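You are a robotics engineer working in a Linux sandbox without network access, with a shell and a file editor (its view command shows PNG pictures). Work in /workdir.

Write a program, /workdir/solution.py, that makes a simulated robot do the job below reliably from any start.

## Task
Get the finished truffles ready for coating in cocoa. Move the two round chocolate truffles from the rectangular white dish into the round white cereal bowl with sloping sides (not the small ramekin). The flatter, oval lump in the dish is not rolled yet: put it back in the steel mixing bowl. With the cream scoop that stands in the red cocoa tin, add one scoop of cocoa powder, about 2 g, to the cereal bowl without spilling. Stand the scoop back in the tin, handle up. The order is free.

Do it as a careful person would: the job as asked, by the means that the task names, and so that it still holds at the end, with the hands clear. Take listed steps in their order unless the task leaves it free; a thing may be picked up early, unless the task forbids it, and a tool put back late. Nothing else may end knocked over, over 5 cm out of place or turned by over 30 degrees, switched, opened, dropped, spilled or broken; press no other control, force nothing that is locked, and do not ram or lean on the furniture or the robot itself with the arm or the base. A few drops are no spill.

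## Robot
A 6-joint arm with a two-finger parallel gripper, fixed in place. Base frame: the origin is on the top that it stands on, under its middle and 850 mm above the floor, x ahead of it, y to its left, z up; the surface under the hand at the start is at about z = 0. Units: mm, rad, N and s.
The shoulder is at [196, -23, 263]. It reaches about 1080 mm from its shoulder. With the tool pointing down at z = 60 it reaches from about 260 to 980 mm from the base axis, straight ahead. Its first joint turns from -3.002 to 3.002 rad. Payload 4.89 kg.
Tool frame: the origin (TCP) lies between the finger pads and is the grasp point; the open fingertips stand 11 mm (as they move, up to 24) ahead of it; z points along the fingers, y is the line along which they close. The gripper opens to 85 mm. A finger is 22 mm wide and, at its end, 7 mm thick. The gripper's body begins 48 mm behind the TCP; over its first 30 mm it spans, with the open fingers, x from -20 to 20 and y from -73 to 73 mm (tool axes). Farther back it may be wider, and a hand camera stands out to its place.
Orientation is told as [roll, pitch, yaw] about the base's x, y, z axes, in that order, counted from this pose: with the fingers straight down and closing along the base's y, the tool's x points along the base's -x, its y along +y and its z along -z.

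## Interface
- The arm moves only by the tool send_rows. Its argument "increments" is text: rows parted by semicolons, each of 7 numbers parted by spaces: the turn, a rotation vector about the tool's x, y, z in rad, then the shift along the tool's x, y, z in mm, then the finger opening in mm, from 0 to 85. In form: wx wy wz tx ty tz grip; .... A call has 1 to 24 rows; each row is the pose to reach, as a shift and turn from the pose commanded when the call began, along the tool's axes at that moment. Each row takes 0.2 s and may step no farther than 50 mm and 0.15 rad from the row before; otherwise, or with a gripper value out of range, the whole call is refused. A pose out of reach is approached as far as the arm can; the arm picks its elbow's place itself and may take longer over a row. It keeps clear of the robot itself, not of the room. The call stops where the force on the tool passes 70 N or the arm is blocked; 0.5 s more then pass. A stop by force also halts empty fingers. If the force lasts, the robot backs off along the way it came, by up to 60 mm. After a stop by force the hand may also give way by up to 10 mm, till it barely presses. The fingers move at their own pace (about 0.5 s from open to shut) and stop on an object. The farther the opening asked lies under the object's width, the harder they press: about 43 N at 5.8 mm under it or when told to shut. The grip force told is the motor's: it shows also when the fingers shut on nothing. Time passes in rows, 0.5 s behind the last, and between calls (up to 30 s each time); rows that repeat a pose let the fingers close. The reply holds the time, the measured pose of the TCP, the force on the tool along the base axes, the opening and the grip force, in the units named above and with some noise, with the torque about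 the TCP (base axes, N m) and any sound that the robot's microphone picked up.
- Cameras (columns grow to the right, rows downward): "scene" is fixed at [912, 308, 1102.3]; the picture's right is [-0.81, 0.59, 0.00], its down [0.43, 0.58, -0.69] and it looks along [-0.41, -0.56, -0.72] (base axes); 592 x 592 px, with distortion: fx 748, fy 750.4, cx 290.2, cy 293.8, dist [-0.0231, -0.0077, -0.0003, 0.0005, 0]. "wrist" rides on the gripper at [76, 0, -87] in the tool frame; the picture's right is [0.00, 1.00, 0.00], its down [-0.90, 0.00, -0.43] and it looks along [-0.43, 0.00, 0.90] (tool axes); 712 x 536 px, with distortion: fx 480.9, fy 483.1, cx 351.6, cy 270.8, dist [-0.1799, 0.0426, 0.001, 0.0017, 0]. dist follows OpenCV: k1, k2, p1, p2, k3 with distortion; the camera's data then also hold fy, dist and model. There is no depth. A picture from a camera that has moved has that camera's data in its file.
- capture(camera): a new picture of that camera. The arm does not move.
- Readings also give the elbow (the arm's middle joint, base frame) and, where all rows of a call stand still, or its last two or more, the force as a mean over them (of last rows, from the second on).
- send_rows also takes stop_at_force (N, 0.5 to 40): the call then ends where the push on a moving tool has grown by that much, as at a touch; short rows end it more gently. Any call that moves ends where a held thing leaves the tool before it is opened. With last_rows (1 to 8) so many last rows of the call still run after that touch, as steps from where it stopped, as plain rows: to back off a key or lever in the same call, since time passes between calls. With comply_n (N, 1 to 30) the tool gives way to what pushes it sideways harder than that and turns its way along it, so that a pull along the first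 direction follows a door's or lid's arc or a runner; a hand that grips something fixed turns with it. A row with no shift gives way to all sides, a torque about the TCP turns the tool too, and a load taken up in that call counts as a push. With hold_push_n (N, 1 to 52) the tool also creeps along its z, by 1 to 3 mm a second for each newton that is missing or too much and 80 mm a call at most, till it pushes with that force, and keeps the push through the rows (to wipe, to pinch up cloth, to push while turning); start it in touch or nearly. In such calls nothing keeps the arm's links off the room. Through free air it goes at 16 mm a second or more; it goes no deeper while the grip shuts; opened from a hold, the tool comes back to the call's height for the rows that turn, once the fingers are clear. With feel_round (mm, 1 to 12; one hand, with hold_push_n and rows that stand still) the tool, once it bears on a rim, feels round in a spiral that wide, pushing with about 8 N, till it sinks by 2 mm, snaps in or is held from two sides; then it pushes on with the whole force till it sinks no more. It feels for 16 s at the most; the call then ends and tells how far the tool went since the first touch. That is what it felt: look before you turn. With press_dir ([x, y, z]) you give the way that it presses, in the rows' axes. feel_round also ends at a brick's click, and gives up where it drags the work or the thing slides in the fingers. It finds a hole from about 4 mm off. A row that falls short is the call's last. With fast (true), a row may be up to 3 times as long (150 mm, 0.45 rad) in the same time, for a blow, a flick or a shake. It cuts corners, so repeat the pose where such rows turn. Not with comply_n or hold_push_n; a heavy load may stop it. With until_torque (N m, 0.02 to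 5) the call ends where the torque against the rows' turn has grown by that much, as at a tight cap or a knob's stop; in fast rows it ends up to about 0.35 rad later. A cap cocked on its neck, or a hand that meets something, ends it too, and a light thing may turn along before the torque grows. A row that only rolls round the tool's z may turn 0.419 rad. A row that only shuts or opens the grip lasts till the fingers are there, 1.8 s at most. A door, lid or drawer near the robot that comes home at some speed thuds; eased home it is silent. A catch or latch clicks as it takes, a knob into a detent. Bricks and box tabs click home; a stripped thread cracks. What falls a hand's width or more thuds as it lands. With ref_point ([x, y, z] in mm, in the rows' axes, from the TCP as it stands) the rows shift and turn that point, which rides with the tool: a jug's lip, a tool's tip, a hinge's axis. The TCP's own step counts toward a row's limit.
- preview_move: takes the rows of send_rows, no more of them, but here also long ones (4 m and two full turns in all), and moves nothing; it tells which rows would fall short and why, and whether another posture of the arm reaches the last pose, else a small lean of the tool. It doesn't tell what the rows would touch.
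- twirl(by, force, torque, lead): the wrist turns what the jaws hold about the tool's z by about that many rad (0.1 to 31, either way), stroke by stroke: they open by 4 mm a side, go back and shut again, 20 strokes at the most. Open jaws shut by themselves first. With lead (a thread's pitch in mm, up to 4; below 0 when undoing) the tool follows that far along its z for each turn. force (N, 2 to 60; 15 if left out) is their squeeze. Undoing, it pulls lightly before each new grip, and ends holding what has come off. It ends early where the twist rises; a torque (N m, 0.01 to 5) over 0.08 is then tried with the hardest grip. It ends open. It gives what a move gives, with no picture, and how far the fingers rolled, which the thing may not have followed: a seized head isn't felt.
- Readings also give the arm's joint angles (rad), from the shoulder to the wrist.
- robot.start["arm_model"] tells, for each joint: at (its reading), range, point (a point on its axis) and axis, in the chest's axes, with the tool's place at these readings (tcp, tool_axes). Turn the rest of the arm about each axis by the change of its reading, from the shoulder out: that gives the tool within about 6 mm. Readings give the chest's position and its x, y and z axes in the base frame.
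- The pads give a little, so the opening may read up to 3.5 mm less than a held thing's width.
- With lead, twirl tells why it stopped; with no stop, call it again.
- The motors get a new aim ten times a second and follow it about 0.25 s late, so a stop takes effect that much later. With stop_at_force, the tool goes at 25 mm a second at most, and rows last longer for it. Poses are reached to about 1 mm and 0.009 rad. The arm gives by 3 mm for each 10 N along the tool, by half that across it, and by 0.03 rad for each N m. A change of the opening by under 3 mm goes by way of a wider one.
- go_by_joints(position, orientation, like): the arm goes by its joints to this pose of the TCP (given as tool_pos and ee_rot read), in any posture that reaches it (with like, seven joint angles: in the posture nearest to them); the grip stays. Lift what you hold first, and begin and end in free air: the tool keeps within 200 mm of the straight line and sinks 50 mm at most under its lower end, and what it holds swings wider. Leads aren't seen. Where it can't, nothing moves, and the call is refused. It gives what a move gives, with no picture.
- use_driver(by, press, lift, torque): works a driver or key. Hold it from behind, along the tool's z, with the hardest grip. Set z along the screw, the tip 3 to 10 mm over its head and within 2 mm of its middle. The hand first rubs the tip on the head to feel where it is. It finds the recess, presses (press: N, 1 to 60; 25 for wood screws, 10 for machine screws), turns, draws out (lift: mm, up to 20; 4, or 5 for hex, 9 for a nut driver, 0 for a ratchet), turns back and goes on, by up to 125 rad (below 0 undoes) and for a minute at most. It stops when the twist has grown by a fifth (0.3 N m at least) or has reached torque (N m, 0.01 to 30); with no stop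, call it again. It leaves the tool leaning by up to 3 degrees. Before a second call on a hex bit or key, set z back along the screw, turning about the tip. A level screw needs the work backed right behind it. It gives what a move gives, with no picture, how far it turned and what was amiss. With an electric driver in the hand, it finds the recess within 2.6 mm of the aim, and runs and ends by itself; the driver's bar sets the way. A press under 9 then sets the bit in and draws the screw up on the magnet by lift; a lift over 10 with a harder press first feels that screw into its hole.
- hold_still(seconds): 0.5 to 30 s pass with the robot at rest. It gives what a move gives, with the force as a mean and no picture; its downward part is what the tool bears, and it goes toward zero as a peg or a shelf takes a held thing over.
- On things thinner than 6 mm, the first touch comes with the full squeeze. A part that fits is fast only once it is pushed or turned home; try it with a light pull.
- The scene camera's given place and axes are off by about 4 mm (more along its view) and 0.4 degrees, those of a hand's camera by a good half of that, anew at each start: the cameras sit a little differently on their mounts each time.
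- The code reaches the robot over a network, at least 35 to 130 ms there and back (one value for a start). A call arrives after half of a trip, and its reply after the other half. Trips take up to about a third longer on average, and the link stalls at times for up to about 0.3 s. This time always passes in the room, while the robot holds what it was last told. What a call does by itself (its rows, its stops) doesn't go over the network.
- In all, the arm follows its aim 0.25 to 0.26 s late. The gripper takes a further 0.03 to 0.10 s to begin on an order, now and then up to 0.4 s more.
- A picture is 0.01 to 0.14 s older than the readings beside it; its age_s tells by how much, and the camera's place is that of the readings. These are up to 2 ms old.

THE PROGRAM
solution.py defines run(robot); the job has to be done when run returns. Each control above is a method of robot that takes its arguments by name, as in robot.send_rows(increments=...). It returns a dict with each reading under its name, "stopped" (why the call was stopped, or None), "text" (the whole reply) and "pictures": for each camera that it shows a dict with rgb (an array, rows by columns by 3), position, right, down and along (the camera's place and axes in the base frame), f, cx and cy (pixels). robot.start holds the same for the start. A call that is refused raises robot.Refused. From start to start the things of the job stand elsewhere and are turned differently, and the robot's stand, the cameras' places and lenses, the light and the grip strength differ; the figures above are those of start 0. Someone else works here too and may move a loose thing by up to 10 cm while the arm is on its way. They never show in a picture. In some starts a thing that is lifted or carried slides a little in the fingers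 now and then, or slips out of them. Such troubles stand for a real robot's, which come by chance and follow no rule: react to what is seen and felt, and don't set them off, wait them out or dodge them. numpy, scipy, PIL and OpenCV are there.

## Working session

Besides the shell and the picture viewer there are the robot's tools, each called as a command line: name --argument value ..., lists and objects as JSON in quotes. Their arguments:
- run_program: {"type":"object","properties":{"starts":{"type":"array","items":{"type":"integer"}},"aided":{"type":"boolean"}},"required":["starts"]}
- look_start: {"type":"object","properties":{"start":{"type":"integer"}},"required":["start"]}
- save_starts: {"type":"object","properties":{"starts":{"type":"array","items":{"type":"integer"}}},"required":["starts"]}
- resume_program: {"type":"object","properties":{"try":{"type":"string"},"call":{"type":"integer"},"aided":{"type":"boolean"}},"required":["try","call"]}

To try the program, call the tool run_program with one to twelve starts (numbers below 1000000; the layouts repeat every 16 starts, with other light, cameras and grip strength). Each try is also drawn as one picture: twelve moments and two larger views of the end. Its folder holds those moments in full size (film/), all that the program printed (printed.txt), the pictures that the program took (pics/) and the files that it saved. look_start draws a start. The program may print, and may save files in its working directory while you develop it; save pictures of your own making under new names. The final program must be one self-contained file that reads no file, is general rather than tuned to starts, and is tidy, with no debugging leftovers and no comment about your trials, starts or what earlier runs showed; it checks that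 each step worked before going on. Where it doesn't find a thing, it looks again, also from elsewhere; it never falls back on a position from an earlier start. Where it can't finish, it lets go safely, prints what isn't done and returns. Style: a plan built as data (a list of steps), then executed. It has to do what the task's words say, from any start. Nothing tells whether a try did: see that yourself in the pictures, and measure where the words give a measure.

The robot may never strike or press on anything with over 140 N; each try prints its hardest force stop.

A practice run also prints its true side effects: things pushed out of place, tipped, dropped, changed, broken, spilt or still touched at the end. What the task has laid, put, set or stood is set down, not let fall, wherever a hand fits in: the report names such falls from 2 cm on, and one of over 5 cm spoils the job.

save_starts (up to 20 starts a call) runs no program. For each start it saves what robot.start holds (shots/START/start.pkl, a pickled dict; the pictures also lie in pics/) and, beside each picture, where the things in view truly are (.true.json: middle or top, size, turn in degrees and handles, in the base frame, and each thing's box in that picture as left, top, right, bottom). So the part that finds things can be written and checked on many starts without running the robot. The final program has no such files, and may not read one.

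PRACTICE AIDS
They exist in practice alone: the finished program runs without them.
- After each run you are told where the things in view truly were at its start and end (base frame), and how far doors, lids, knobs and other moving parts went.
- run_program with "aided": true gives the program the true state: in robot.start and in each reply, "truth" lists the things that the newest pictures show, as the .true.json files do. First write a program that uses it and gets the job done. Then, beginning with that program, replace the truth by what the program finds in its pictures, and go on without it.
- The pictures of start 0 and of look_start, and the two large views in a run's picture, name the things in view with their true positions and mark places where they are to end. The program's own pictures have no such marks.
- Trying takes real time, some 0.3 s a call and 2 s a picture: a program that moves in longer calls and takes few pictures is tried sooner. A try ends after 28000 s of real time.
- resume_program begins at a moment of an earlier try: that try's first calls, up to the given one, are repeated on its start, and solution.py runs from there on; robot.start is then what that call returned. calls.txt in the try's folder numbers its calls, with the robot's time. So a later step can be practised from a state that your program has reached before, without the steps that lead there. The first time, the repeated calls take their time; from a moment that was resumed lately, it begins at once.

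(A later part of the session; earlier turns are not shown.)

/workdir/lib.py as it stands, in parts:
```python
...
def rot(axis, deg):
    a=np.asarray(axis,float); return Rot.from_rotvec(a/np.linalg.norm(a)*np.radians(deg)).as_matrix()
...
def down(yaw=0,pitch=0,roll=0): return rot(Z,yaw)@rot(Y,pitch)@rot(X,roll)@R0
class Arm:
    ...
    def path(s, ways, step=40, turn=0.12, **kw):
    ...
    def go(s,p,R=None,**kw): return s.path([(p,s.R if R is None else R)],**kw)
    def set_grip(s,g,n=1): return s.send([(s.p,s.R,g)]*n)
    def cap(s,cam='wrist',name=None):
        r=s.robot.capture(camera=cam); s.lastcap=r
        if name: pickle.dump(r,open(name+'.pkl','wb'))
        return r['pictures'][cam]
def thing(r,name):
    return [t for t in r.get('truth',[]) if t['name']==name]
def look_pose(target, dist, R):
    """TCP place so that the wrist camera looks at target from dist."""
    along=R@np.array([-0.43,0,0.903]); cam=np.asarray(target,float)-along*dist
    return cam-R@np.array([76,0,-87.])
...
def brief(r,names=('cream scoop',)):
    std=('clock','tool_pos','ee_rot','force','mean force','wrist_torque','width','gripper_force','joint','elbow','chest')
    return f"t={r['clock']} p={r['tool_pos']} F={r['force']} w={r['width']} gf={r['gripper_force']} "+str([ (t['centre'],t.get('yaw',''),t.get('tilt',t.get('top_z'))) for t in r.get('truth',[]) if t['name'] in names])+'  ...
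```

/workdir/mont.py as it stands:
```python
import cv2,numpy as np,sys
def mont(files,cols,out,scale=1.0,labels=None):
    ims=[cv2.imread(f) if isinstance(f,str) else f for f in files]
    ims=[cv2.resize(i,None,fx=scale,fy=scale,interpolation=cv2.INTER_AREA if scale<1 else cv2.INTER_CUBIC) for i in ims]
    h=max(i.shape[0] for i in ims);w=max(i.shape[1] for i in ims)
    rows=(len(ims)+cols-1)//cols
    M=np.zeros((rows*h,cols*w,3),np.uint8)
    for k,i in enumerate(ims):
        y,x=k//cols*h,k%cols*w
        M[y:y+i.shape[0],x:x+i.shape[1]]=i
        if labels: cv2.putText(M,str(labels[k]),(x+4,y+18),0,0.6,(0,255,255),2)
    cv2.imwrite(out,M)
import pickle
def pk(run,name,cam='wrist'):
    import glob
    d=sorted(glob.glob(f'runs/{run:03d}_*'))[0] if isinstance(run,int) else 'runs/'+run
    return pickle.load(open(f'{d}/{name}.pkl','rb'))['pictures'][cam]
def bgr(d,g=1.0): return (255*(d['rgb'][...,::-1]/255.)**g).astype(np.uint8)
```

View /workdir/v/a.png

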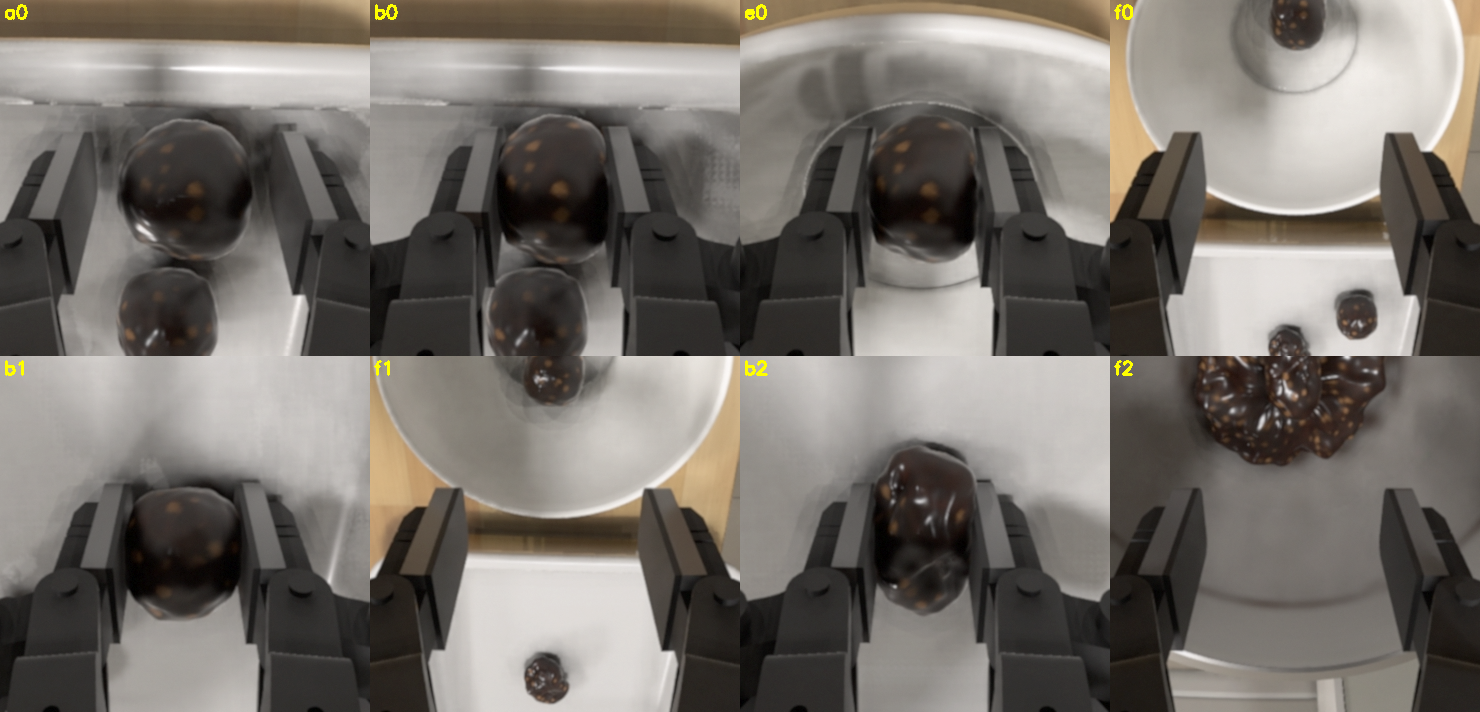

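```bash
cd /workdir
cat > exp7.py <<'E'
NW=0
def run(robot):
    a=Arm(robot); var='A' if robot.start['tool_pos'][0]<455 else 'B'
    tin=np.array(thing(robot.start,'red cocoa tin')[0]['centre'])*[1,1,0]
    def pose(c,head,tilt):
        R=rot(Z,head)@rot(Y,tilt-90)@down(-90)
        return (np.array(c,float)+R@[0,-2,-162],R)
    a.go([a.p[0],a.p[1],380])
    p,R=pose(tin+[3.3,0,24.9],0,75)
    a.path([([470,tin[1],380],R,40),(p-70*R[:,2],R,40)]); a.cap('wrist')
    t2=np.array(thing(a.lastcap,'red cocoa tin')[0]['centre'])*[1,1,0]
    if np.linalg.norm(t2-tin)>2: print('TIN MOVED',tin,t2,thing(a.lastcap,'cream scoop')); return
    a.go(p); a.set_grip(40,1); r=a.set_grip(0,2)
    if var=='A': w=[(4.5,30,75),(4.5,60,75),(4.5,150,75),(4.5,195,60)]
    else: w=[(19,27,68.5),(19,60,62),(12,130,60),(4.5,195,60)]
    a.path([pose(tin+[x,0,z],0,t) for x,z,t in w],step=8,turn=0.05); a.set_grip(0,1); a.cap('wrist','l'); a.cap('scene','ls')
    cup=tin+[4.5,0,195]; b=np.array(thing(a.lastcap,'cereal bowl')[0]['centre'])*[1,1,0]; H=np.degrees(np.arctan2(b[1],b[0]-60))+88
    c2=b+[0,0,195]
    a.path([pose(cup+(c2-cup)*f,H*f,60) for f in np.linspace(0,1,16)[1:]]); a.cap('wrist')
    b2=np.array(thing(a.lastcap,'cereal bowl')[0]['centre'])*[1,1,0]
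    if np.linalg.norm(b2-b)>2: print('BOWL MOVED',b,b2); b=b2; a.path([pose(b+[0,0,195],H,60)],step=15)
    c2=b+[0,0,70]; a.path([pose(c2,H,60)],step=20); a.set_grip(0,2); a.cap('wrist','n')
    W=[[robot.hold_still(seconds=30)['mean force'][2] for k in range(NW)]]
    a.cap('wrist','n2')
    r=a.path([pose(c2,H,t) for t in np.linspace(60,135,17)[1:]]); r=a.set_grip(0,3); a.cap('wrist','p')
    a.path([pose(c2,H,t) for t in np.linspace(135,60,13)[1:]]); a.set_grip(0,2); a.cap('wrist','q')
    W.append([robot.hold_still(seconds=30)['mean force'][2] for k in range(NW)])
    json.dump([var,W],open('w.json','w'))
    c2=b+[0,0,195]; a.path([pose(c2,H,75)])
    a.path([pose(cup+(c2-cup)*f,H*f,75) for f in np.linspace(1,0,11)[1:]]); a.set_grip(0,1); a.cap('wrist','r')
    a.path([pose(tin+[5,0,60],0,75)],step=20)
    r=a.path([pose(tin+[4,0,25],0,75)],step=4,stop_at_force=4); print(var,brief(r))
    a.set_grip(30,2); a.go(a.p-70*a.R[:,2]); a.set_grip(85,1); a.cap('wrist','s'); print(thing(a.lastcap,'cream scoop'))
    a.go(a.p+[0,0,40]); a.go(b+[0,0,280])
    for k,(yaw,pit) in enumerate([(-90,25.5),(-90,-15),(0,-15),(90,-15)]):
        R=down(yaw,pit); a.go(look_pose(b+[0,0,10],215,R),R); a.set_grip(85,1); a.cap('wrist',f'h{k}')
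E
cat lib.py exp7.py > solution.py
```

```text
(no output)
```

run_program --starts '[0,1,2,3]' --aided true

```text
start 0: the program ran to its end; ended at 59 s after 46 calls; force stops 0; side effects: none; picture: runs/010_start0/film.png
truly, at the start (base frame, mm): chocolate truffle middle [688.0, -537.0, 20.0]; cereal bowl middle [636.0, -379.0, 34.0], turned 5.0 degrees; chocolate truffle middle [683.0, -587.0, 21.0]; truffle mix lump middle [633.0, -636.0, 16.0]; steel mixing bowl middle [248.0, -574.0, 55.0], turned 81.0 degrees; cream scoop middle [507.0, -150.0, 96.0], turned 180.0 degrees; red cocoa tin middle [530.0, -150.0, 74.0], turned -90.0 degrees; chocolate truffle mix middle [246.0, -572.0, 17.0]; food processor bowl middle [333.0, -261.0, 73.0], turned -155.0 degrees; wooden spatula middle [367.0, -249.0, 85.0], turned 10.0 degrees
truly, at the end (base frame, mm): chocolate truffle middle [688.0, -537.0, 20.0]; cereal bowl middle [636.0, -379.0, 34.0], turned 5.0 degrees; chocolate truffle middle [683.0, -587.0, 21.0]; truffle mix lump middle [633.0, -636.0, 16.0]; steel mixing bowl middle [248.0, -574.0, 55.0], turned 81.0 degrees; cream scoop middle [508.0, -151.0, 95.0], turned -179.0 degrees; red cocoa tin middle [530.0, -150.0, 74.0], turned -90.0 degrees; cocoa tin top [530.0, -150.0, 4.0], turned -90.0 degrees; white ceramic dish middle [637.0, -624.0, 26.0], turned -91.0 degrees; wooden spatula middle [367.0, -249.0, 85.0], turned 10.0 degrees; food processor bowl middle [333.0, -261.0, 73.0], turned -155.0 degrees; chocolate truffle mix middle [246.0, -572.0, 17.0]
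A t=39.1 p=[489.1, -149.6, 181.3] F=[0.6, 0.2, -0.4] w=8.3 gf=42.8 [([506.0, -153.0, 97.0], -180.0, 75)]
[{'name': 'cream scoop', 'centre': [508.0, -151.0, 95.0], 'size': [194.0, 44.0, 22.0], 'yaw': -179.0, 'tilt': 74, 'foot_top_z': [-1.0, 192.0]}]

start 1: the program ran to its end; ended at 64 s after 47 calls; force stops 0; side effects: none; picture: runs/010_start1/film.png
truly, at the start (base frame, mm): chocolate truffle middle [688.0, -537.0, 20.0]; cereal bowl middle [686.0, -288.0, 34.0], turned -8.0 degrees; chocolate truffle middle [683.0, -587.0, 21.0]; truffle mix lump middle [633.0, -636.0, 16.0]; steel mixing bowl middle [280.0, -658.0, 55.0], turned 179.0 degrees; cream scoop middle [507.0, -150.0, 96.0], turned 180.0 degrees; red cocoa tin middle [530.0, -150.0, 74.0], turned -90.0 degrees; wooden spatula middle [367.0, -249.0, 85.0], turned 10.0 degrees; food processor bowl middle [333.0, -261.0, 73.0], turned -155.0 degrees; sponge middle [330.0, 0.0, 16.0]
truly, at the end (base frame, mm): chocolate truffle middle [688.0, -537.0, 20.0]; cereal bowl middle [686.0, -288.0, 34.0], turned -8.0 degrees; chocolate truffle middle [683.0, -587.0, 21.0]; truffle mix lump middle [633.0, -636.0, 16.0]; steel mixing bowl middle [280.0, -658.0, 55.0], turned 179.0 degrees; cream scoop middle [507.0, -152.0, 96.0], turned -179.0 degrees; red cocoa tin middle [530.0, -150.0, 74.0], turned -90.0 degrees; white ceramic dish middle [637.0, -624.0, 26.0], turned -91.0 degrees; wooden spatula middle [367.0, -249.0, 85.0], turned 10.0 degrees; food processor bowl middle [333.0, -261.0, 73.0], turned -155.0 degrees
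B t=42.2 p=[490.1, -149.6, 181.1] F=[0.2, 0.1, 0.4] w=8.5 gf=34.0 [([508.0, -152.0, 97.0], -179.0, 75)]
[{'name': 'cream scoop', 'centre': [507.0, -152.0, 96.0], 'size': [194.0, 44.0, 22.0], 'yaw': -179.0, 'tilt': 74, 'foot_top_z': [-1.0, 192.0]}]

start 2: the program ran to its end; ended at 61 s after 47 calls; force stops 0; side effects: none; picture: runs/010_start2/film.png
truly, at the start (base frame, mm): chocolate truffle middle [688.0, -488.0, 20.0]; cereal bowl middle [628.0, -304.0, 34.0], turned -97.0 degrees; chocolate truffle middle [683.0, -538.0, 21.0]; truffle mix lump middle [633.0, -586.0, 16.0]; steel mixing bowl middle [151.0, -516.0, 55.0], turned 85.0 degrees; cream scoop middle [507.0, -100.0, 96.0], turned 180.0 degrees; red cocoa tin middle [530.0, -100.0, 74.0], turned -90.0 degrees
truly, at the end (base frame, mm): chocolate truffle middle [688.0, -488.0, 20.0]; cereal bowl middle [628.0, -304.0, 34.0], turned -97.0 degrees; chocolate truffle middle [683.0, -538.0, 21.0]; truffle mix lump middle [633.0, -586.0, 16.0]; steel mixing bowl middle [151.0, -516.0, 55.0], turned 85.0 degrees; cream scoop middle [507.0, -100.0, 96.0], turned -180.0 degrees; red cocoa tin middle [530.0, -100.0, 74.0], turned -90.0 degrees; cocoa tin top [530.0, -100.0, 4.0], turned -90.0 degrees; white ceramic dish middle [637.0, -574.0, 26.0], turned -92.0 degrees; wooden spatula middle [366.0, -199.0, 85.0], turned 10.0 degrees; food processor bowl middle [333.0, -211.0, 73.0], turned -155.0 degrees
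B t=41.7 p=[490.4, -100.2, 181.6] F=[-0.5, -0.2, 0.3] w=8.5 gf=28.0 [([508.0, -100.0, 97.0], -180.0, 75)]
[{'name': 'cream scoop', 'centre': [507.0, -100.0, 96.0], 'size': [194.0, 44.0, 22.0], 'yaw': -180.0, 'tilt': 74, 'foot_top_z': [-1.0, 192.0]}]

start 3: the program ran to its end; ended at 61 s after 46 calls; force stops 0; side effects: none; picture: runs/010_start3/film.png
truly, at the start (base frame, mm): chocolate truffle middle [688.0, -538.0, 20.0]; cereal bowl middle [684.0, -234.0, 34.0], turned -177.0 degrees; chocolate truffle middle [683.0, -588.0, 21.0]; truffle mix lump middle [633.0, -636.0, 16.0]; steel mixing bowl middle [342.0, -577.0, 55.0], turned 94.0 degrees; cream scoop middle [507.0, -150.0, 96.0], turned 180.0 degrees; red cocoa tin middle [530.0, -150.0, 74.0], turned -90.0 degrees; wooden spatula middle [366.0, -249.0, 85.0], turned 10.0 degrees; sponge middle [330.0, 0.0, 16.0]; food processor bowl middle [333.0, -261.0, 73.0], turned -155.0 degrees; teaspoon middle [190.0, 0.0, 7.0], turned -75.0 degrees
truly, at the end (base frame, mm): chocolate truffle middle [688.0, -538.0, 20.0]; cereal bowl middle [684.0, -234.0, 34.0], turned -177.0 degrees; chocolate truffle middle [683.0, -588.0, 21.0]; truffle mix lump middle [633.0, -636.0, 16.0]; steel mixing bowl middle [342.0, -577.0, 55.0], turned 94.0 degrees; cream scoop middle [507.0, -148.0, 96.0], turned 176.0 degrees; red cocoa tin middle [530.0, -150.0, 74.0], turned -90.0 degrees; cocoa tin top [530.0, -150.0, 4.0], turned -90.0 degrees; wooden spatula middle [366.0, -249.0, 85.0], turned 10.0 degrees; food processor bowl middle [333.0, -261.0, 73.0], turned -155.0 degrees; white ceramic dish middle [637.0, -624.0, 26.0], turned -92.0 degrees
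A t=40.4 p=[490.5, -149.1, 182.2] F=[-0.1, -0.7, 0.9] w=8.2 gf=22.9 [([507.0, -147.0, 98.0], 177.0, 75)]
[{'name': 'cream scoop', 'centre': [507.0, -148.0, 96.0], 'size': [194.0, 44.0, 22.0], 'yaw': 176.0, 'tilt': 75, 'foot_top_z': [-1.0, 193.0]}]
```

```bash
cd /workdir; python3 -c "
from mont import *
o=[]
for s in range(4):
  r=f'010_start{s}'
  for k,box in [('l',(130,290,130)),('n',(130,290,130)),('h0',(190,270,170)),('h1',(190,270,170)),('h2',(190,270,170)),('s',(100,200,300))]:
    try: y,x,w=box;o.append(cv2.resize(bgr(pk(r,k),0.8)[y:y+w,x:x+w],(250,250),interpolation=cv2.INTER_CUBIC))
    except Exception as e: o.append(np.zeros((250,250,3),np.uint8))
mont(o,6,'v/a.png')
"
```

```text
(no output)
```

View /workdir/v/a.png

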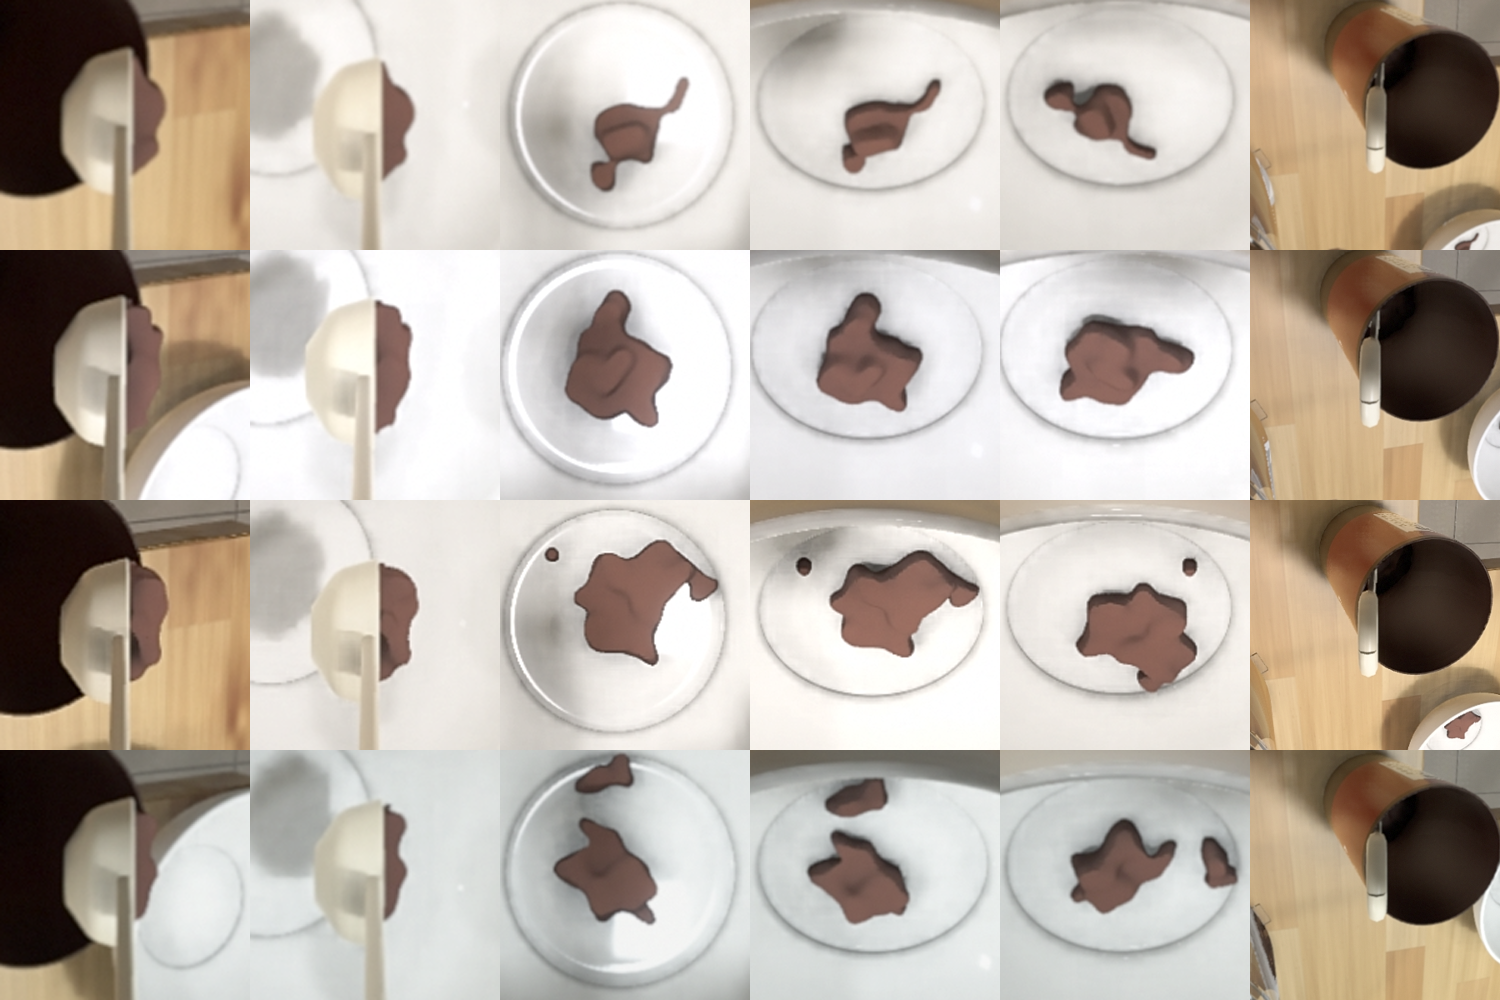

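```bash
cd /workdir
python3 - <<'E'
s=open('exp7.py').read()
s=s.replace("NW=0","NW=18").replace("var='A' if robot.start['tool_pos'][0]<455 else 'B'","var='B'")
s=s.replace("""    tin=np.array(thing(robot.start,'red cocoa tin')[0]['centre'])*[1,1,0]
""","""    tin=np.array(thing(robot.start,'red cocoa tin')[0]['centre'])*[1,1,0]
    def view(name,p,R,g=85): a.path([(p,R,g)]); a.set_grip(g,1); a.cap('wrist',name)
    a.go([a.p[0],a.p[1],380]); view('t0',tin+[50,0,300],down(0)); view('t1',tin+[-60,0,255],down(0)); view('t2',tin+[-110,0,240],down(0))
""")
s=s.replace("print(thing(a.lastcap,'cream scoop'))","")
s+="""    dish=tin+[107,-474,0]
    a.go(b+[0,0,300],down(90)); view('d0',dish+[0,10,300],down(90)); view('d1',dish+[0,-10,300],down(-90)); view('d2',dish+[46,37,130],down(-90),48)
    a.go(a.p+[0,0,120]); view('b0',b+[0,0,200],down(-90),30); view('b1',b+[0,17,110],down(-90),30); a.go(b+[0,0,300]); 
    st=np.array(thing(a.lastcap,'steel mixing bowl')[0]['centre'] if thing(a.lastcap,'steel mixing bowl') else thing(robot.start,'steel mixing bowl')[0]['centre'])*[1,1,0]
    view('m0',st+[0,0,330],down(-60),30); view('m1',st+[0,0,170],down(-60),30); a.go(st+[0,0,300]); a.cap('scene','m2')
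"""
open('exp8.py','w').write(s)
E
cat lib.py exp8.py > solution.py
```

```text
(no output)
```

run_program --starts '[20,21,22,23,24,25,26,27,28,29,30,31]' --aided true

```text
start 20: the program ran to its end; ended at 1203 s after 120 calls; force stops 0; side effects: none; picture: runs/011_start20/film.png
truly, at the start (base frame, mm): chocolate truffle middle [688.0, -438.0, 20.0]; cereal bowl middle [634.0, -244.0, 34.0], turned -19.0 degrees; chocolate truffle middle [683.0, -488.0, 21.0]; truffle mix lump middle [633.0, -536.0, 16.0]; steel mixing bowl middle [161.0, -498.0, 55.0], turned -23.0 degrees; cream scoop middle [507.0, -50.0, 96.0], turned 180.0 degrees; red cocoa tin middle [530.0, -50.0, 74.0], turned -90.0 degrees; wooden spatula middle [366.0, -149.0, 85.0], turned 10.0 degrees; food processor bowl middle [333.0, -161.0, 73.0], turned -155.0 degrees; chocolate truffle mix middle [164.0, -496.0, 17.0]
truly, at the end (base frame, mm): chocolate truffle middle [688.0, -438.0, 20.0]; cereal bowl middle [634.0, -244.0, 34.0], turned -19.0 degrees; chocolate truffle middle [683.0, -488.0, 21.0]; truffle mix lump middle [633.0, -536.0, 16.0]; steel mixing bowl middle [161.0, -498.0, 55.0], turned -23.0 degrees; cream scoop middle [507.0, -50.0, 96.0], turned -180.0 degrees; red cocoa tin middle [530.0, -50.0, 74.0], turned -90.0 degrees; chocolate truffle mix middle [164.0, -496.0, 17.0]; food processor bowl middle [333.0, -161.0, 73.0], turned -155.0 degrees
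B t=1151.8 p=[489.8, -49.4, 181.7] F=[0.3, -0.3, -0.3] w=8.4 gf=36.7 [([507.0, -49.0, 98.0], -180.0, 75)]

start 21: the program ran to its end; ended at 1203 s after 120 calls; force stops 0; side effects: none; picture: runs/011_start21/film.png
truly, at the start (base frame, mm): chocolate truffle middle [688.0, -437.0, 20.0]; cereal bowl middle [647.0, -232.0, 34.0], turned 53.0 degrees; chocolate truffle middle [683.0, -487.0, 21.0]; truffle mix lump middle [633.0, -536.0, 16.0]; steel mixing bowl middle [304.0, -524.0, 55.0], turned 94.0 degrees; cream scoop middle [507.0, -50.0, 96.0], turned 180.0 degrees; red cocoa tin middle [530.0, -50.0, 74.0], turned -90.0 degrees; cocoa tin top [530.0, -50.0, 4.0], turned -90.0 degrees; wooden spatula middle [367.0, -149.0, 85.0], turned 10.0 degrees; food processor bowl middle [333.0, -161.0, 73.0], turned -155.0 degrees; white ceramic dish middle [637.0, -524.0, 26.0], turned -91.0 degrees; chocolate truffle mix middle [301.0, -522.0, 17.0]
truly, at the end (base frame, mm): chocolate truffle middle [688.0, -437.0, 20.0]; cereal bowl middle [647.0, -232.0, 34.0], turned 53.0 degrees; chocolate truffle middle [683.0, -487.0, 21.0]; truffle mix lump middle [633.0, -536.0, 16.0]; steel mixing bowl middle [304.0, -524.0, 55.0], turned 94.0 degrees; cream scoop middle [508.0, -52.0, 95.0], turned -174.0 degrees; red cocoa tin middle [530.0, -50.0, 74.0], turned -90.0 degrees; cocoa tin top [530.0, -50.0, 4.0], turned -90.0 degrees; chocolate truffle mix middle [301.0, -522.0, 17.0]; white ceramic dish middle [637.0, -524.0, 26.0], turned -91.0 degrees; food processor bowl middle [333.0, -161.0, 73.0], turned -155.0 degrees; wooden spatula middle [367.0, -149.0, 85.0], turned 10.0 degrees
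B t=1151.1 p=[490.3, -50.8, 181.5] F=[1.2, 0.0, 0.1] w=8.5 gf=24.4 [([508.0, -52.0, 97.0], -173.0, 75)]

start 22: the program ran to its end; ended at 1200 s after 120 calls; force stops 0; side effects: none; picture: runs/011_start22/film.png
truly, at the start (base frame, mm): chocolate truffle middle [688.0, -488.0, 20.0]; cereal bowl middle [662.0, -291.0, 34.0], turned -153.0 degrees; chocolate truffle middle [683.0, -538.0, 21.0]; truffle mix lump middle [633.0, -586.0, 16.0]; steel mixing bowl middle [161.0, -523.0, 55.0], turned 172.0 degrees; cream scoop middle [507.0, -100.0, 96.0], turned 180.0 degrees; red cocoa tin middle [530.0, -100.0, 74.0], turned -90.0 degrees; wooden spatula middle [366.0, -199.0, 85.0], turned 10.0 degrees; food processor bowl middle [333.0, -211.0, 73.0], turned -155.0 degrees; sponge middle [330.0, 50.0, 16.0]; teaspoon middle [190.0, 50.0, 7.0], turned -75.0 degrees
truly, at the end (base frame, mm): chocolate truffle middle [688.0, -488.0, 20.0]; cereal bowl middle [662.0, -291.0, 34.0], turned -153.0 degrees; chocolate truffle middle [683.0, -538.0, 21.0]; truffle mix lump middle [633.0, -586.0, 16.0]; steel mixing bowl middle [161.0, -523.0, 55.0], turned 172.0 degrees; cream scoop middle [508.0, -103.0, 96.0], turned -176.0 degrees; red cocoa tin middle [530.0, -100.0, 74.0], turned -90.0 degrees; chocolate truffle mix middle [159.0, -525.0, 17.0]; food processor bowl middle [333.0, -211.0, 73.0], turned -155.0 degrees; wooden spatula middle [366.0, -199.0, 85.0], turned 10.0 degrees
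B t=1148.2 p=[490.6, -100.0, 181.1] F=[0.7, 0.1, -0.1] w=8.3 gf=29.0 [([508.0, -103.0, 97.0], -178.0, 75)]

start 23: the program ran to its end; ended at 1206 s after 120 calls; force stops 0; side effects: none; picture: runs/011_start23/film.png
truly, at the start (base frame, mm): chocolate truffle middle [688.0, -488.0, 20.0]; cereal bowl middle [589.0, -316.0, 34.0], turned -106.0 degrees; chocolate truffle middle [683.0, -538.0, 21.0]; truffle mix lump middle [633.0, -586.0, 16.0]; steel mixing bowl middle [169.0, -560.0, 55.0], turned 145.0 degrees; cream scoop middle [507.0, -100.0, 96.0], turned 180.0 degrees; red cocoa tin middle [530.0, -100.0, 74.0], turned -90.0 degrees; cocoa tin top [530.0, -100.0, 4.0], turned -90.0 degrees; wooden spatula middle [366.0, -199.0, 85.0], turned 10.0 degrees; food processor bowl middle [333.0, -211.0, 73.0], turned -155.0 degrees
truly, at the end (base frame, mm): chocolate truffle middle [688.0, -488.0, 20.0]; cereal bowl middle [589.0, -316.0, 34.0], turned -106.0 degrees; chocolate truffle middle [683.0, -538.0, 21.0]; truffle mix lump middle [633.0, -586.0, 16.0]; steel mixing bowl middle [169.0, -560.0, 55.0], turned 145.0 degrees; cream scoop middle [509.0, -101.0, 95.0], turned -176.0 degrees; red cocoa tin middle [530.0, -100.0, 74.0], turned -90.0 degrees; chocolate truffle mix middle [166.0, -561.0, 17.0]
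B t=1153.1 p=[490.3, -100.9, 180.2] F=[0.6, -1.5, -1.0] w=8.5 gf=35.1 [([507.0, -104.0, 96.0], -179.0, 75)]

start 24: the program ran to its end; ended at 1212 s after 120 calls; force stops 0; side effects: none; picture: runs/011_start24/film.png
truly, at the start (base frame, mm): chocolate truffle middle [688.0, -537.0, 20.0]; cereal bowl middle [612.0, -327.0, 34.0], turned -156.0 degrees; chocolate truffle middle [683.0, -587.0, 21.0]; truffle mix lump middle [633.0, -636.0, 16.0]; steel mixing bowl middle [247.0, -613.0, 55.0], turned 6.0 degrees; cream scoop middle [507.0, -150.0, 96.0], turned 180.0 degrees; red cocoa tin middle [530.0, -150.0, 74.0], turned -90.0 degrees; chocolate truffle mix middle [249.0, -610.0, 17.0]
truly, at the end (base frame, mm): chocolate truffle middle [688.0, -537.0, 20.0]; cereal bowl middle [612.0, -327.0, 34.0], turned -156.0 degrees; chocolate truffle middle [683.0, -587.0, 21.0]; truffle mix lump middle [633.0, -636.0, 16.0]; steel mixing bowl middle [247.0, -613.0, 55.0], turned 6.0 degrees; cream scoop middle [509.0, -150.0, 95.0], turned 180.0 degrees; red cocoa tin middle [530.0, -150.0, 74.0], turned -90.0 degrees; chocolate truffle mix middle [249.0, -610.0, 17.0]; food processor bowl middle [333.0, -261.0, 73.0], turned -155.0 degrees; wooden spatula middle [367.0, -249.0, 85.0], turned 10.0 degrees
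B t=1159.0 p=[489.9, -150.1, 181.4] F=[0.3, 0.9, -0.6] w=8.4 gf=35.3 [([508.0, -148.0, 97.0], -179.0, 75)]

start 25: the program ran to its end; ended at 1206 s after 120 calls; force stops 0; side effects: none; picture: runs/011_start25/film.png
truly, at the start (base frame, mm): chocolate truffle middle [688.0, -487.0, 20.0]; cereal bowl middle [635.0, -264.0, 34.0], turned -164.0 degrees; chocolate truffle middle [683.0, -537.0, 21.0]; truffle mix lump middle [633.0, -586.0, 16.0]; steel mixing bowl middle [320.0, -583.0, 55.0], turned 89.0 degrees; cream scoop middle [507.0, -100.0, 96.0], turned 180.0 degrees; red cocoa tin middle [530.0, -100.0, 74.0], turned -90.0 degrees; wooden spatula middle [367.0, -199.0, 85.0], turned 10.0 degrees; food processor bowl middle [333.0, -211.0, 73.0], turned -155.0 degrees; sponge middle [330.0, 50.0, 16.0]
truly, at the end (base frame, mm): chocolate truffle middle [688.0, -487.0, 20.0]; cereal bowl middle [635.0, -264.0, 34.0], turned -164.0 degrees; chocolate truffle middle [683.0, -537.0, 21.0]; truffle mix lump middle [633.0, -586.0, 16.0]; steel mixing bowl middle [320.0, -583.0, 55.0], turned 89.0 degrees; cream scoop middle [511.0, -100.0, 94.0], turned 179.0 degrees; red cocoa tin middle [530.0, -100.0, 74.0], turned -90.0 degrees; chocolate truffle mix middle [317.0, -581.0, 17.0]; white ceramic dish middle [637.0, -574.0, 26.0], turned -91.0 degrees; food processor bowl middle [333.0, -211.0, 73.0], turned -155.0 degrees; wooden spatula middle [367.0, -199.0, 85.0], turned 10.0 degrees
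B t=1153.6 p=[490.1, -100.2, 181.3] F=[0.2, 0.9, 0.5] w=8.5 gf=36.3 [([507.0, -100.0, 98.0], -179.0, 75)]

start 26: the program ran to its end; ended at 1199 s after 120 calls; force stops 0; side effects: none; picture: runs/011_start26/film.png
truly, at the start (base frame, mm): chocolate truffle middle [688.0, -537.0, 20.0]; cereal bowl middle [615.0, -355.0, 34.0], turned 13.0 degrees; chocolate truffle middle [683.0, -587.0, 21.0]; truffle mix lump middle [633.0, -636.0, 16.0]; steel mixing bowl middle [283.0, -599.0, 55.0], turned 97.0 degrees; cream scoop middle [507.0, -150.0, 96.0], turned 180.0 degrees; red cocoa tin middle [530.0, -150.0, 74.0], turned -90.0 degrees; wooden spatula middle [367.0, -249.0, 85.0], turned 10.0 degrees; food processor bowl middle [333.0, -261.0, 73.0], turned -155.0 degrees
truly, at the end (base frame, mm): chocolate truffle middle [688.0, -537.0, 20.0]; cereal bowl middle [615.0, -355.0, 34.0], turned 13.0 degrees; chocolate truffle middle [683.0, -587.0, 21.0]; truffle mix lump middle [633.0, -636.0, 16.0]; steel mixing bowl middle [283.0, -599.0, 55.0], turned 97.0 degrees; cream scoop middle [509.0, -148.0, 95.0], turned 176.0 degrees; red cocoa tin middle [531.0, -150.0, 74.0], turned -90.0 degrees; chocolate truffle mix middle [280.0, -598.0, 17.0]; food processor bowl middle [333.0, -261.0, 73.0], turned -155.0 degrees; wooden spatula middle [367.0, -249.0, 85.0], turned 10.0 degrees
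B t=1149.0 p=[489.9, -150.1, 181.7] F=[-0.3, 0.2, -0.2] w=8.1 gf=37.9 [([507.0, -147.0, 98.0], 178.0, 75)]

start 27: the program ran to its end; ended at 1206 s after 120 calls; force stops 0; side effects: none; picture: runs/011_start27/film.png
truly, at the start (base frame, mm): chocolate truffle middle [688.0, -437.0, 20.0]; cereal bowl middle [667.0, -243.0, 34.0], turned 84.0 degrees; chocolate truffle middle [683.0, -487.0, 21.0]; truffle mix lump middle [633.0, -536.0, 16.0]; steel mixing bowl middle [285.0, -509.0, 55.0], turned -75.0 degrees; cream scoop middle [507.0, -50.0, 96.0], turned 180.0 degrees; red cocoa tin middle [530.0, -50.0, 74.0], turned -90.0 degrees; wooden spatula middle [367.0, -149.0, 85.0], turned 10.0 degrees; food processor bowl middle [333.0, -161.0, 73.0], turned -155.0 degrees; chocolate truffle mix middle [288.0, -510.0, 17.0]
truly, at the end (base frame, mm): chocolate truffle middle [688.0, -437.0, 20.0]; cereal bowl middle [667.0, -243.0, 34.0], turned 84.0 degrees; chocolate truffle middle [683.0, -487.0, 21.0]; truffle mix lump middle [633.0, -536.0, 16.0]; steel mixing bowl middle [285.0, -509.0, 55.0], turned -75.0 degrees; cream scoop middle [507.0, -50.0, 96.0], turned 179.0 degrees; red cocoa tin middle [530.0, -50.0, 74.0], turned -90.0 degrees; chocolate truffle mix middle [288.0, -510.0, 17.0]; food processor bowl middle [333.0, -161.0, 73.0], turned -155.0 degrees; wooden spatula middle [367.0, -149.0, 85.0], turned 10.0 degrees
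B t=1155.0 p=[490.7, -50.3, 181.5] F=[0.2, 0.9, -0.5] w=8.5 gf=34.8 [([508.0, -50.0, 97.0], 180.0, 75)]

start 28: the program ran to its end; ended at 1196 s after 120 calls; force stops 0; side effects: none; picture: runs/011_start28/film.png
truly, at the start (base frame, mm): chocolate truffle middle [688.0, -487.0, 20.0]; cereal bowl middle [587.0, -306.0, 34.0], turned -104.0 degrees; chocolate truffle middle [683.0, -537.0, 21.0]; truffle mix lump middle [633.0, -586.0, 16.0]; steel mixing bowl middle [298.0, -585.0, 55.0], turned -70.0 degrees; cream scoop middle [507.0, -100.0, 96.0], turned 180.0 degrees; red cocoa tin middle [530.0, -100.0, 74.0], turned -90.0 degrees; sponge middle [330.0, 50.0, 16.0]; wooden spatula middle [367.0, -199.0, 85.0], turned 10.0 degrees; food processor bowl middle [333.0, -211.0, 73.0], turned -155.0 degrees
truly, at the end (base frame, mm): chocolate truffle middle [688.0, -487.0, 20.0]; cereal bowl middle [587.0, -306.0, 34.0], turned -104.0 degrees; chocolate truffle middle [683.0, -537.0, 21.0]; truffle mix lump middle [633.0, -586.0, 16.0]; steel mixing bowl middle [298.0, -585.0, 55.0], turned -70.0 degrees; cream scoop middle [513.0, -100.0, 96.0], turned -179.0 degrees; red cocoa tin middle [530.0, -100.0, 74.0], turned -90.0 degrees; chocolate truffle mix middle [301.0, -586.0, 17.0]; white ceramic dish middle [637.0, -574.0, 26.0], turned -91.0 degrees; food processor bowl middle [333.0, -211.0, 73.0], turned -155.0 degrees
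B t=1146.7 p=[490.2, -100.5, 182.4] F=[-0.4, -0.2, 0.6] w=8.6 gf=31.9 [([508.0, -100.0, 97.0], 180.0, 75)]

start 29: the program ran to its end; ended at 1204 s after 120 calls; force stops 0; side effects: none; picture: runs/011_start29/film.png
truly, at the start (base frame, mm): chocolate truffle middle [688.0, -487.0, 20.0]; cereal bowl middle [597.0, -264.0, 34.0], turned 133.0 degrees; chocolate truffle middle [683.0, -537.0, 21.0]; truffle mix lump middle [633.0, -586.0, 16.0]; steel mixing bowl middle [313.0, -552.0, 55.0], turned -67.0 degrees; cream scoop middle [507.0, -100.0, 96.0], turned 180.0 degrees; red cocoa tin middle [530.0, -100.0, 74.0], turned -90.0 degrees; cocoa tin top [530.0, -100.0, 4.0], turned -90.0 degrees; chocolate truffle mix middle [316.0, -553.0, 17.0]; wooden spatula middle [367.0, -199.0, 85.0], turned 10.0 degrees; food processor bowl middle [333.0, -211.0, 73.0], turned -155.0 degrees
truly, at the end (base frame, mm): chocolate truffle middle [688.0, -487.0, 20.0]; cereal bowl middle [597.0, -264.0, 34.0], turned 133.0 degrees; chocolate truffle middle [683.0, -537.0, 21.0]; truffle mix lump middle [633.0, -586.0, 16.0]; steel mixing bowl middle [313.0, -552.0, 55.0], turned -67.0 degrees; cream scoop middle [509.0, -97.0, 95.0], turned 171.0 degrees; red cocoa tin middle [530.0, -100.0, 74.0], turned -90.0 degrees; chocolate truffle mix middle [316.0, -553.0, 17.0]; food processor bowl middle [333.0, -211.0, 73.0], turned -155.0 degrees; wooden spatula middle [367.0, -199.0, 85.0], turned 10.0 degrees; white ceramic dish middle [637.0, -574.0, 26.0], turned -91.0 degrees
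B t=1152.7 p=[490.3, -99.7, 180.9] F=[-0.3, -0.2, 0.0] w=8.5 gf=20.7 [([508.0, -100.0, 97.0], 171.0, 75)]

start 30: the program ran to its end; ended at 1194 s after 120 calls; force stops 0; side effects: none; picture: runs/011_start30/film.png
truly, at the start (base frame, mm): chocolate truffle middle [688.0, -488.0, 20.0]; cereal bowl middle [571.0, -263.0, 34.0], turned 99.0 degrees; chocolate truffle middle [683.0, -538.0, 21.0]; truffle mix lump middle [633.0, -586.0, 16.0]; steel mixing bowl middle [316.0, -599.0, 55.0], turned -101.0 degrees; cream scoop middle [507.0, -100.0, 96.0], turned 180.0 degrees; red cocoa tin middle [530.0, -100.0, 74.0], turned -90.0 degrees; sponge middle [330.0, 50.0, 16.0]; wooden spatula middle [366.0, -199.0, 85.0], turned 10.0 degrees; food processor bowl middle [333.0, -211.0, 73.0], turned -155.0 degrees; teaspoon middle [190.0, 50.0, 7.0], turned -75.0 degrees
truly, at the end (base frame, mm): chocolate truffle middle [688.0, -488.0, 20.0]; cereal bowl middle [571.0, -263.0, 34.0], turned 99.0 degrees; chocolate truffle middle [683.0, -538.0, 21.0]; truffle mix lump middle [633.0, -586.0, 16.0]; steel mixing bowl middle [316.0, -599.0, 55.0], turned -101.0 degrees; cream scoop middle [509.0, -99.0, 95.0], turned 178.0 degrees; red cocoa tin middle [530.0, -100.0, 74.0], turned -90.0 degrees; chocolate truffle mix middle [318.0, -601.0, 17.0]; white ceramic dish middle [637.0, -574.0, 26.0], turned -92.0 degrees
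B t=1146.4 p=[489.0, -100.7, 180.4] F=[-0.1, -0.4, 0.7] w=8.5 gf=31.7 [([507.0, -98.0, 96.0], 178.0, 75)]

start 31: the program ran to its end; ended at 1201 s after 120 calls; force stops 0; side effects: none; picture: runs/011_start31/film.png
truly, at the start (base frame, mm): chocolate truffle middle [688.0, -487.0, 20.0]; cereal bowl middle [647.0, -324.0, 34.0], turned -80.0 degrees; chocolate truffle middle [683.0, -537.0, 21.0]; truffle mix lump middle [633.0, -586.0, 16.0]; steel mixing bowl middle [165.0, -553.0, 55.0], turned 97.0 degrees; cream scoop middle [507.0, -100.0, 96.0], turned 180.0 degrees; red cocoa tin middle [530.0, -100.0, 74.0], turned -90.0 degrees; wooden spatula middle [367.0, -199.0, 85.0], turned 10.0 degrees; food processor bowl middle [333.0, -211.0, 73.0], turned -155.0 degrees
truly, at the end (base frame, mm): chocolate truffle middle [688.0, -487.0, 20.0]; cereal bowl middle [647.0, -324.0, 34.0], turned -80.0 degrees; chocolate truffle middle [683.0, -537.0, 21.0]; truffle mix lump middle [633.0, -586.0, 16.0]; steel mixing bowl middle [165.0, -553.0, 55.0], turned 97.0 degrees; cream scoop middle [513.0, -101.0, 96.0], turned -176.0 degrees; red cocoa tin middle [531.0, -100.0, 74.0], turned -90.0 degrees; chocolate truffle mix middle [162.0, -552.0, 17.0]
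STOPPED stopped in row 9: the force on the tool changed by as much as was asked; the commanded pose now lies on the row's line, as far along as the tool got
B t=1149.6 p=[491.0, -99.4, 182.6] F=[0.1, -0.3, 1.1] w=8.4 gf=25.7 [([509.0, -103.0, 96.0], -180.0, 75)]stopped in row 9: the force on the tool changed by as much as was asked; the commanded pose now lies on the row's line, as far along as the tool got
```

```bash
cd /workdir; python3 - <<'E'
from mont import *
from lib import *
import glob,os
L=[];E=[]
for d in sorted(glob.glob('runs/011_*')):
    if not os.path.exists(d+'/w.json'): print(d,'none'); continue
    v,W=json.load(open(d+'/w.json')); W=-np.array(W)/9.81*1000
    try:
        p=pk(d[5:],'h0');g=p['rgb'].astype(float).mean(2)[170:370,250:450]; A=(g<0.65*np.median(g)).sum()*(213/481)**2
    except Exception: A=0
    print(d,W.mean(1).round(2),W.std(1).round(2),round(W[0].mean()-W[1].mean(),2),round(A)); L+=list(W[0]);E+=list(W[1])
print(np.mean(L),np.mean(E),np.mean(L)-np.mean(E),np.sqrt(np.var(L)/len(L)+np.var(E)/len(E)))
E
```

```text
runs/011_start20 [16.71 14.04] [2.83 3.14] 2.66 1094
runs/011_start21 [17.16 13.87] [2.18 1.83] 3.28 1006
runs/011_start22 [17.61 12.97] [2.4  3.02] 4.64 1050
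runs/011_start23 [18.12 13.93] [2.81 2.4 ] 4.19 1102
runs/011_start24 [17.78 14.38] [2.79 3.63] 3.4 1129
runs/011_start25 [17.39 13.82] [1.46 3.44] 3.57 932
runs/011_start26 [18.91 14.44] [2.93 2.36] 4.47 1286
runs/011_start27 [16.42 14.95] [3.5  2.38] 1.47 875
runs/011_start28 [18.41 13.37] [3.41 2.42] 5.04 1113
runs/011_start29 [16.14 14.44] [2.7  2.59] 1.7 1197
runs/011_start30 [18.52 13.65] [3.79 2.78] 4.87 1146
runs/011_start31 [17.78 15.01] [2.33 2.35] 2.77 922
17.579378563068673 14.072941442972022 3.506437120096651 0.27646492645203796
```

```bash
cd /workdir
cat > area.py <<'E'
from mont import *
from lib import *
import glob,sys
def area(r,n='h0'):
    p=pk(r,n);g=p['rgb'].astype(float).mean(2)[170:370,250:450]; return (g<0.65*np.median(g)).sum()*(213/481)**2
def prof(r,n='n'):
    p=pk(r,n);g=p['rgb'].astype(float).mean(2)[140:245,340:400]; return (g<0.65*np.median(g)).sum()*(260/481)**2
if __name__=='__main__':
  for run in sys.argv[1:]:
    for d in sorted(glob.glob(f'runs/{run}_*')):
        try: print(d,json.load(open(d+'/w.json'))[0],round(area(d[5:])),round(prof(d[5:])))
        except Exception as e: print(d,e)
E
python3 area.py 010 011; python3 -c "
from mont import *
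o=[]
for k,box in [('n',(130,290,130)),('h0',(190,270,170)),('h1',(190,270,170))]:
  for s in range(20,32):
    y,x,w=box;o.append(cv2.resize(bgr(pk(f'011_start{s}',k),0.8)[y:y+w,x:x+w],(130,130),interpolation=cv2.INTER_AREA))
mont(o,12,'v/a.png')
"
```

```text
runs/010_start0 A 552 187
runs/010_start1 B 899 294
runs/010_start2 B 1031 278
runs/010_start3 A 929 158
runs/011_start20 B 1094 209
runs/011_start21 B 1006 244
runs/011_start22 B 1050 200
runs/011_start23 B 1102 222
runs/011_start24 B 1129 271
runs/011_start25 B 932 236
runs/011_start26 B 1286 284
runs/011_start27 B 875 278
runs/011_start28 B 1113 228
runs/011_start29 B 1197 273
runs/011_start30 B 1146 247
runs/011_start31 B 922 254
```

View /workdir/v/a.png

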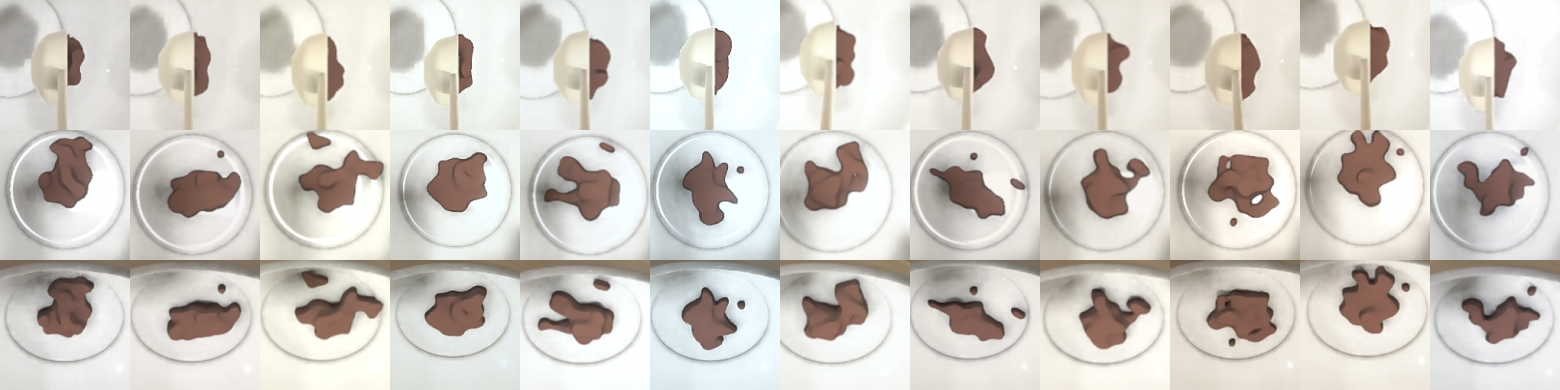

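```bash
cd /workdir; python3 -c "
from mont import *
n=['t0','t1','t2','d0','d2','b0','b1','m0','m1','r','n','l']
mont([bgr(pk('011_start%d'%(20+i),k)) for i,k in enumerate(n)],4,'v/a.png',0.55,n)
"
```

```text
(no output)
```

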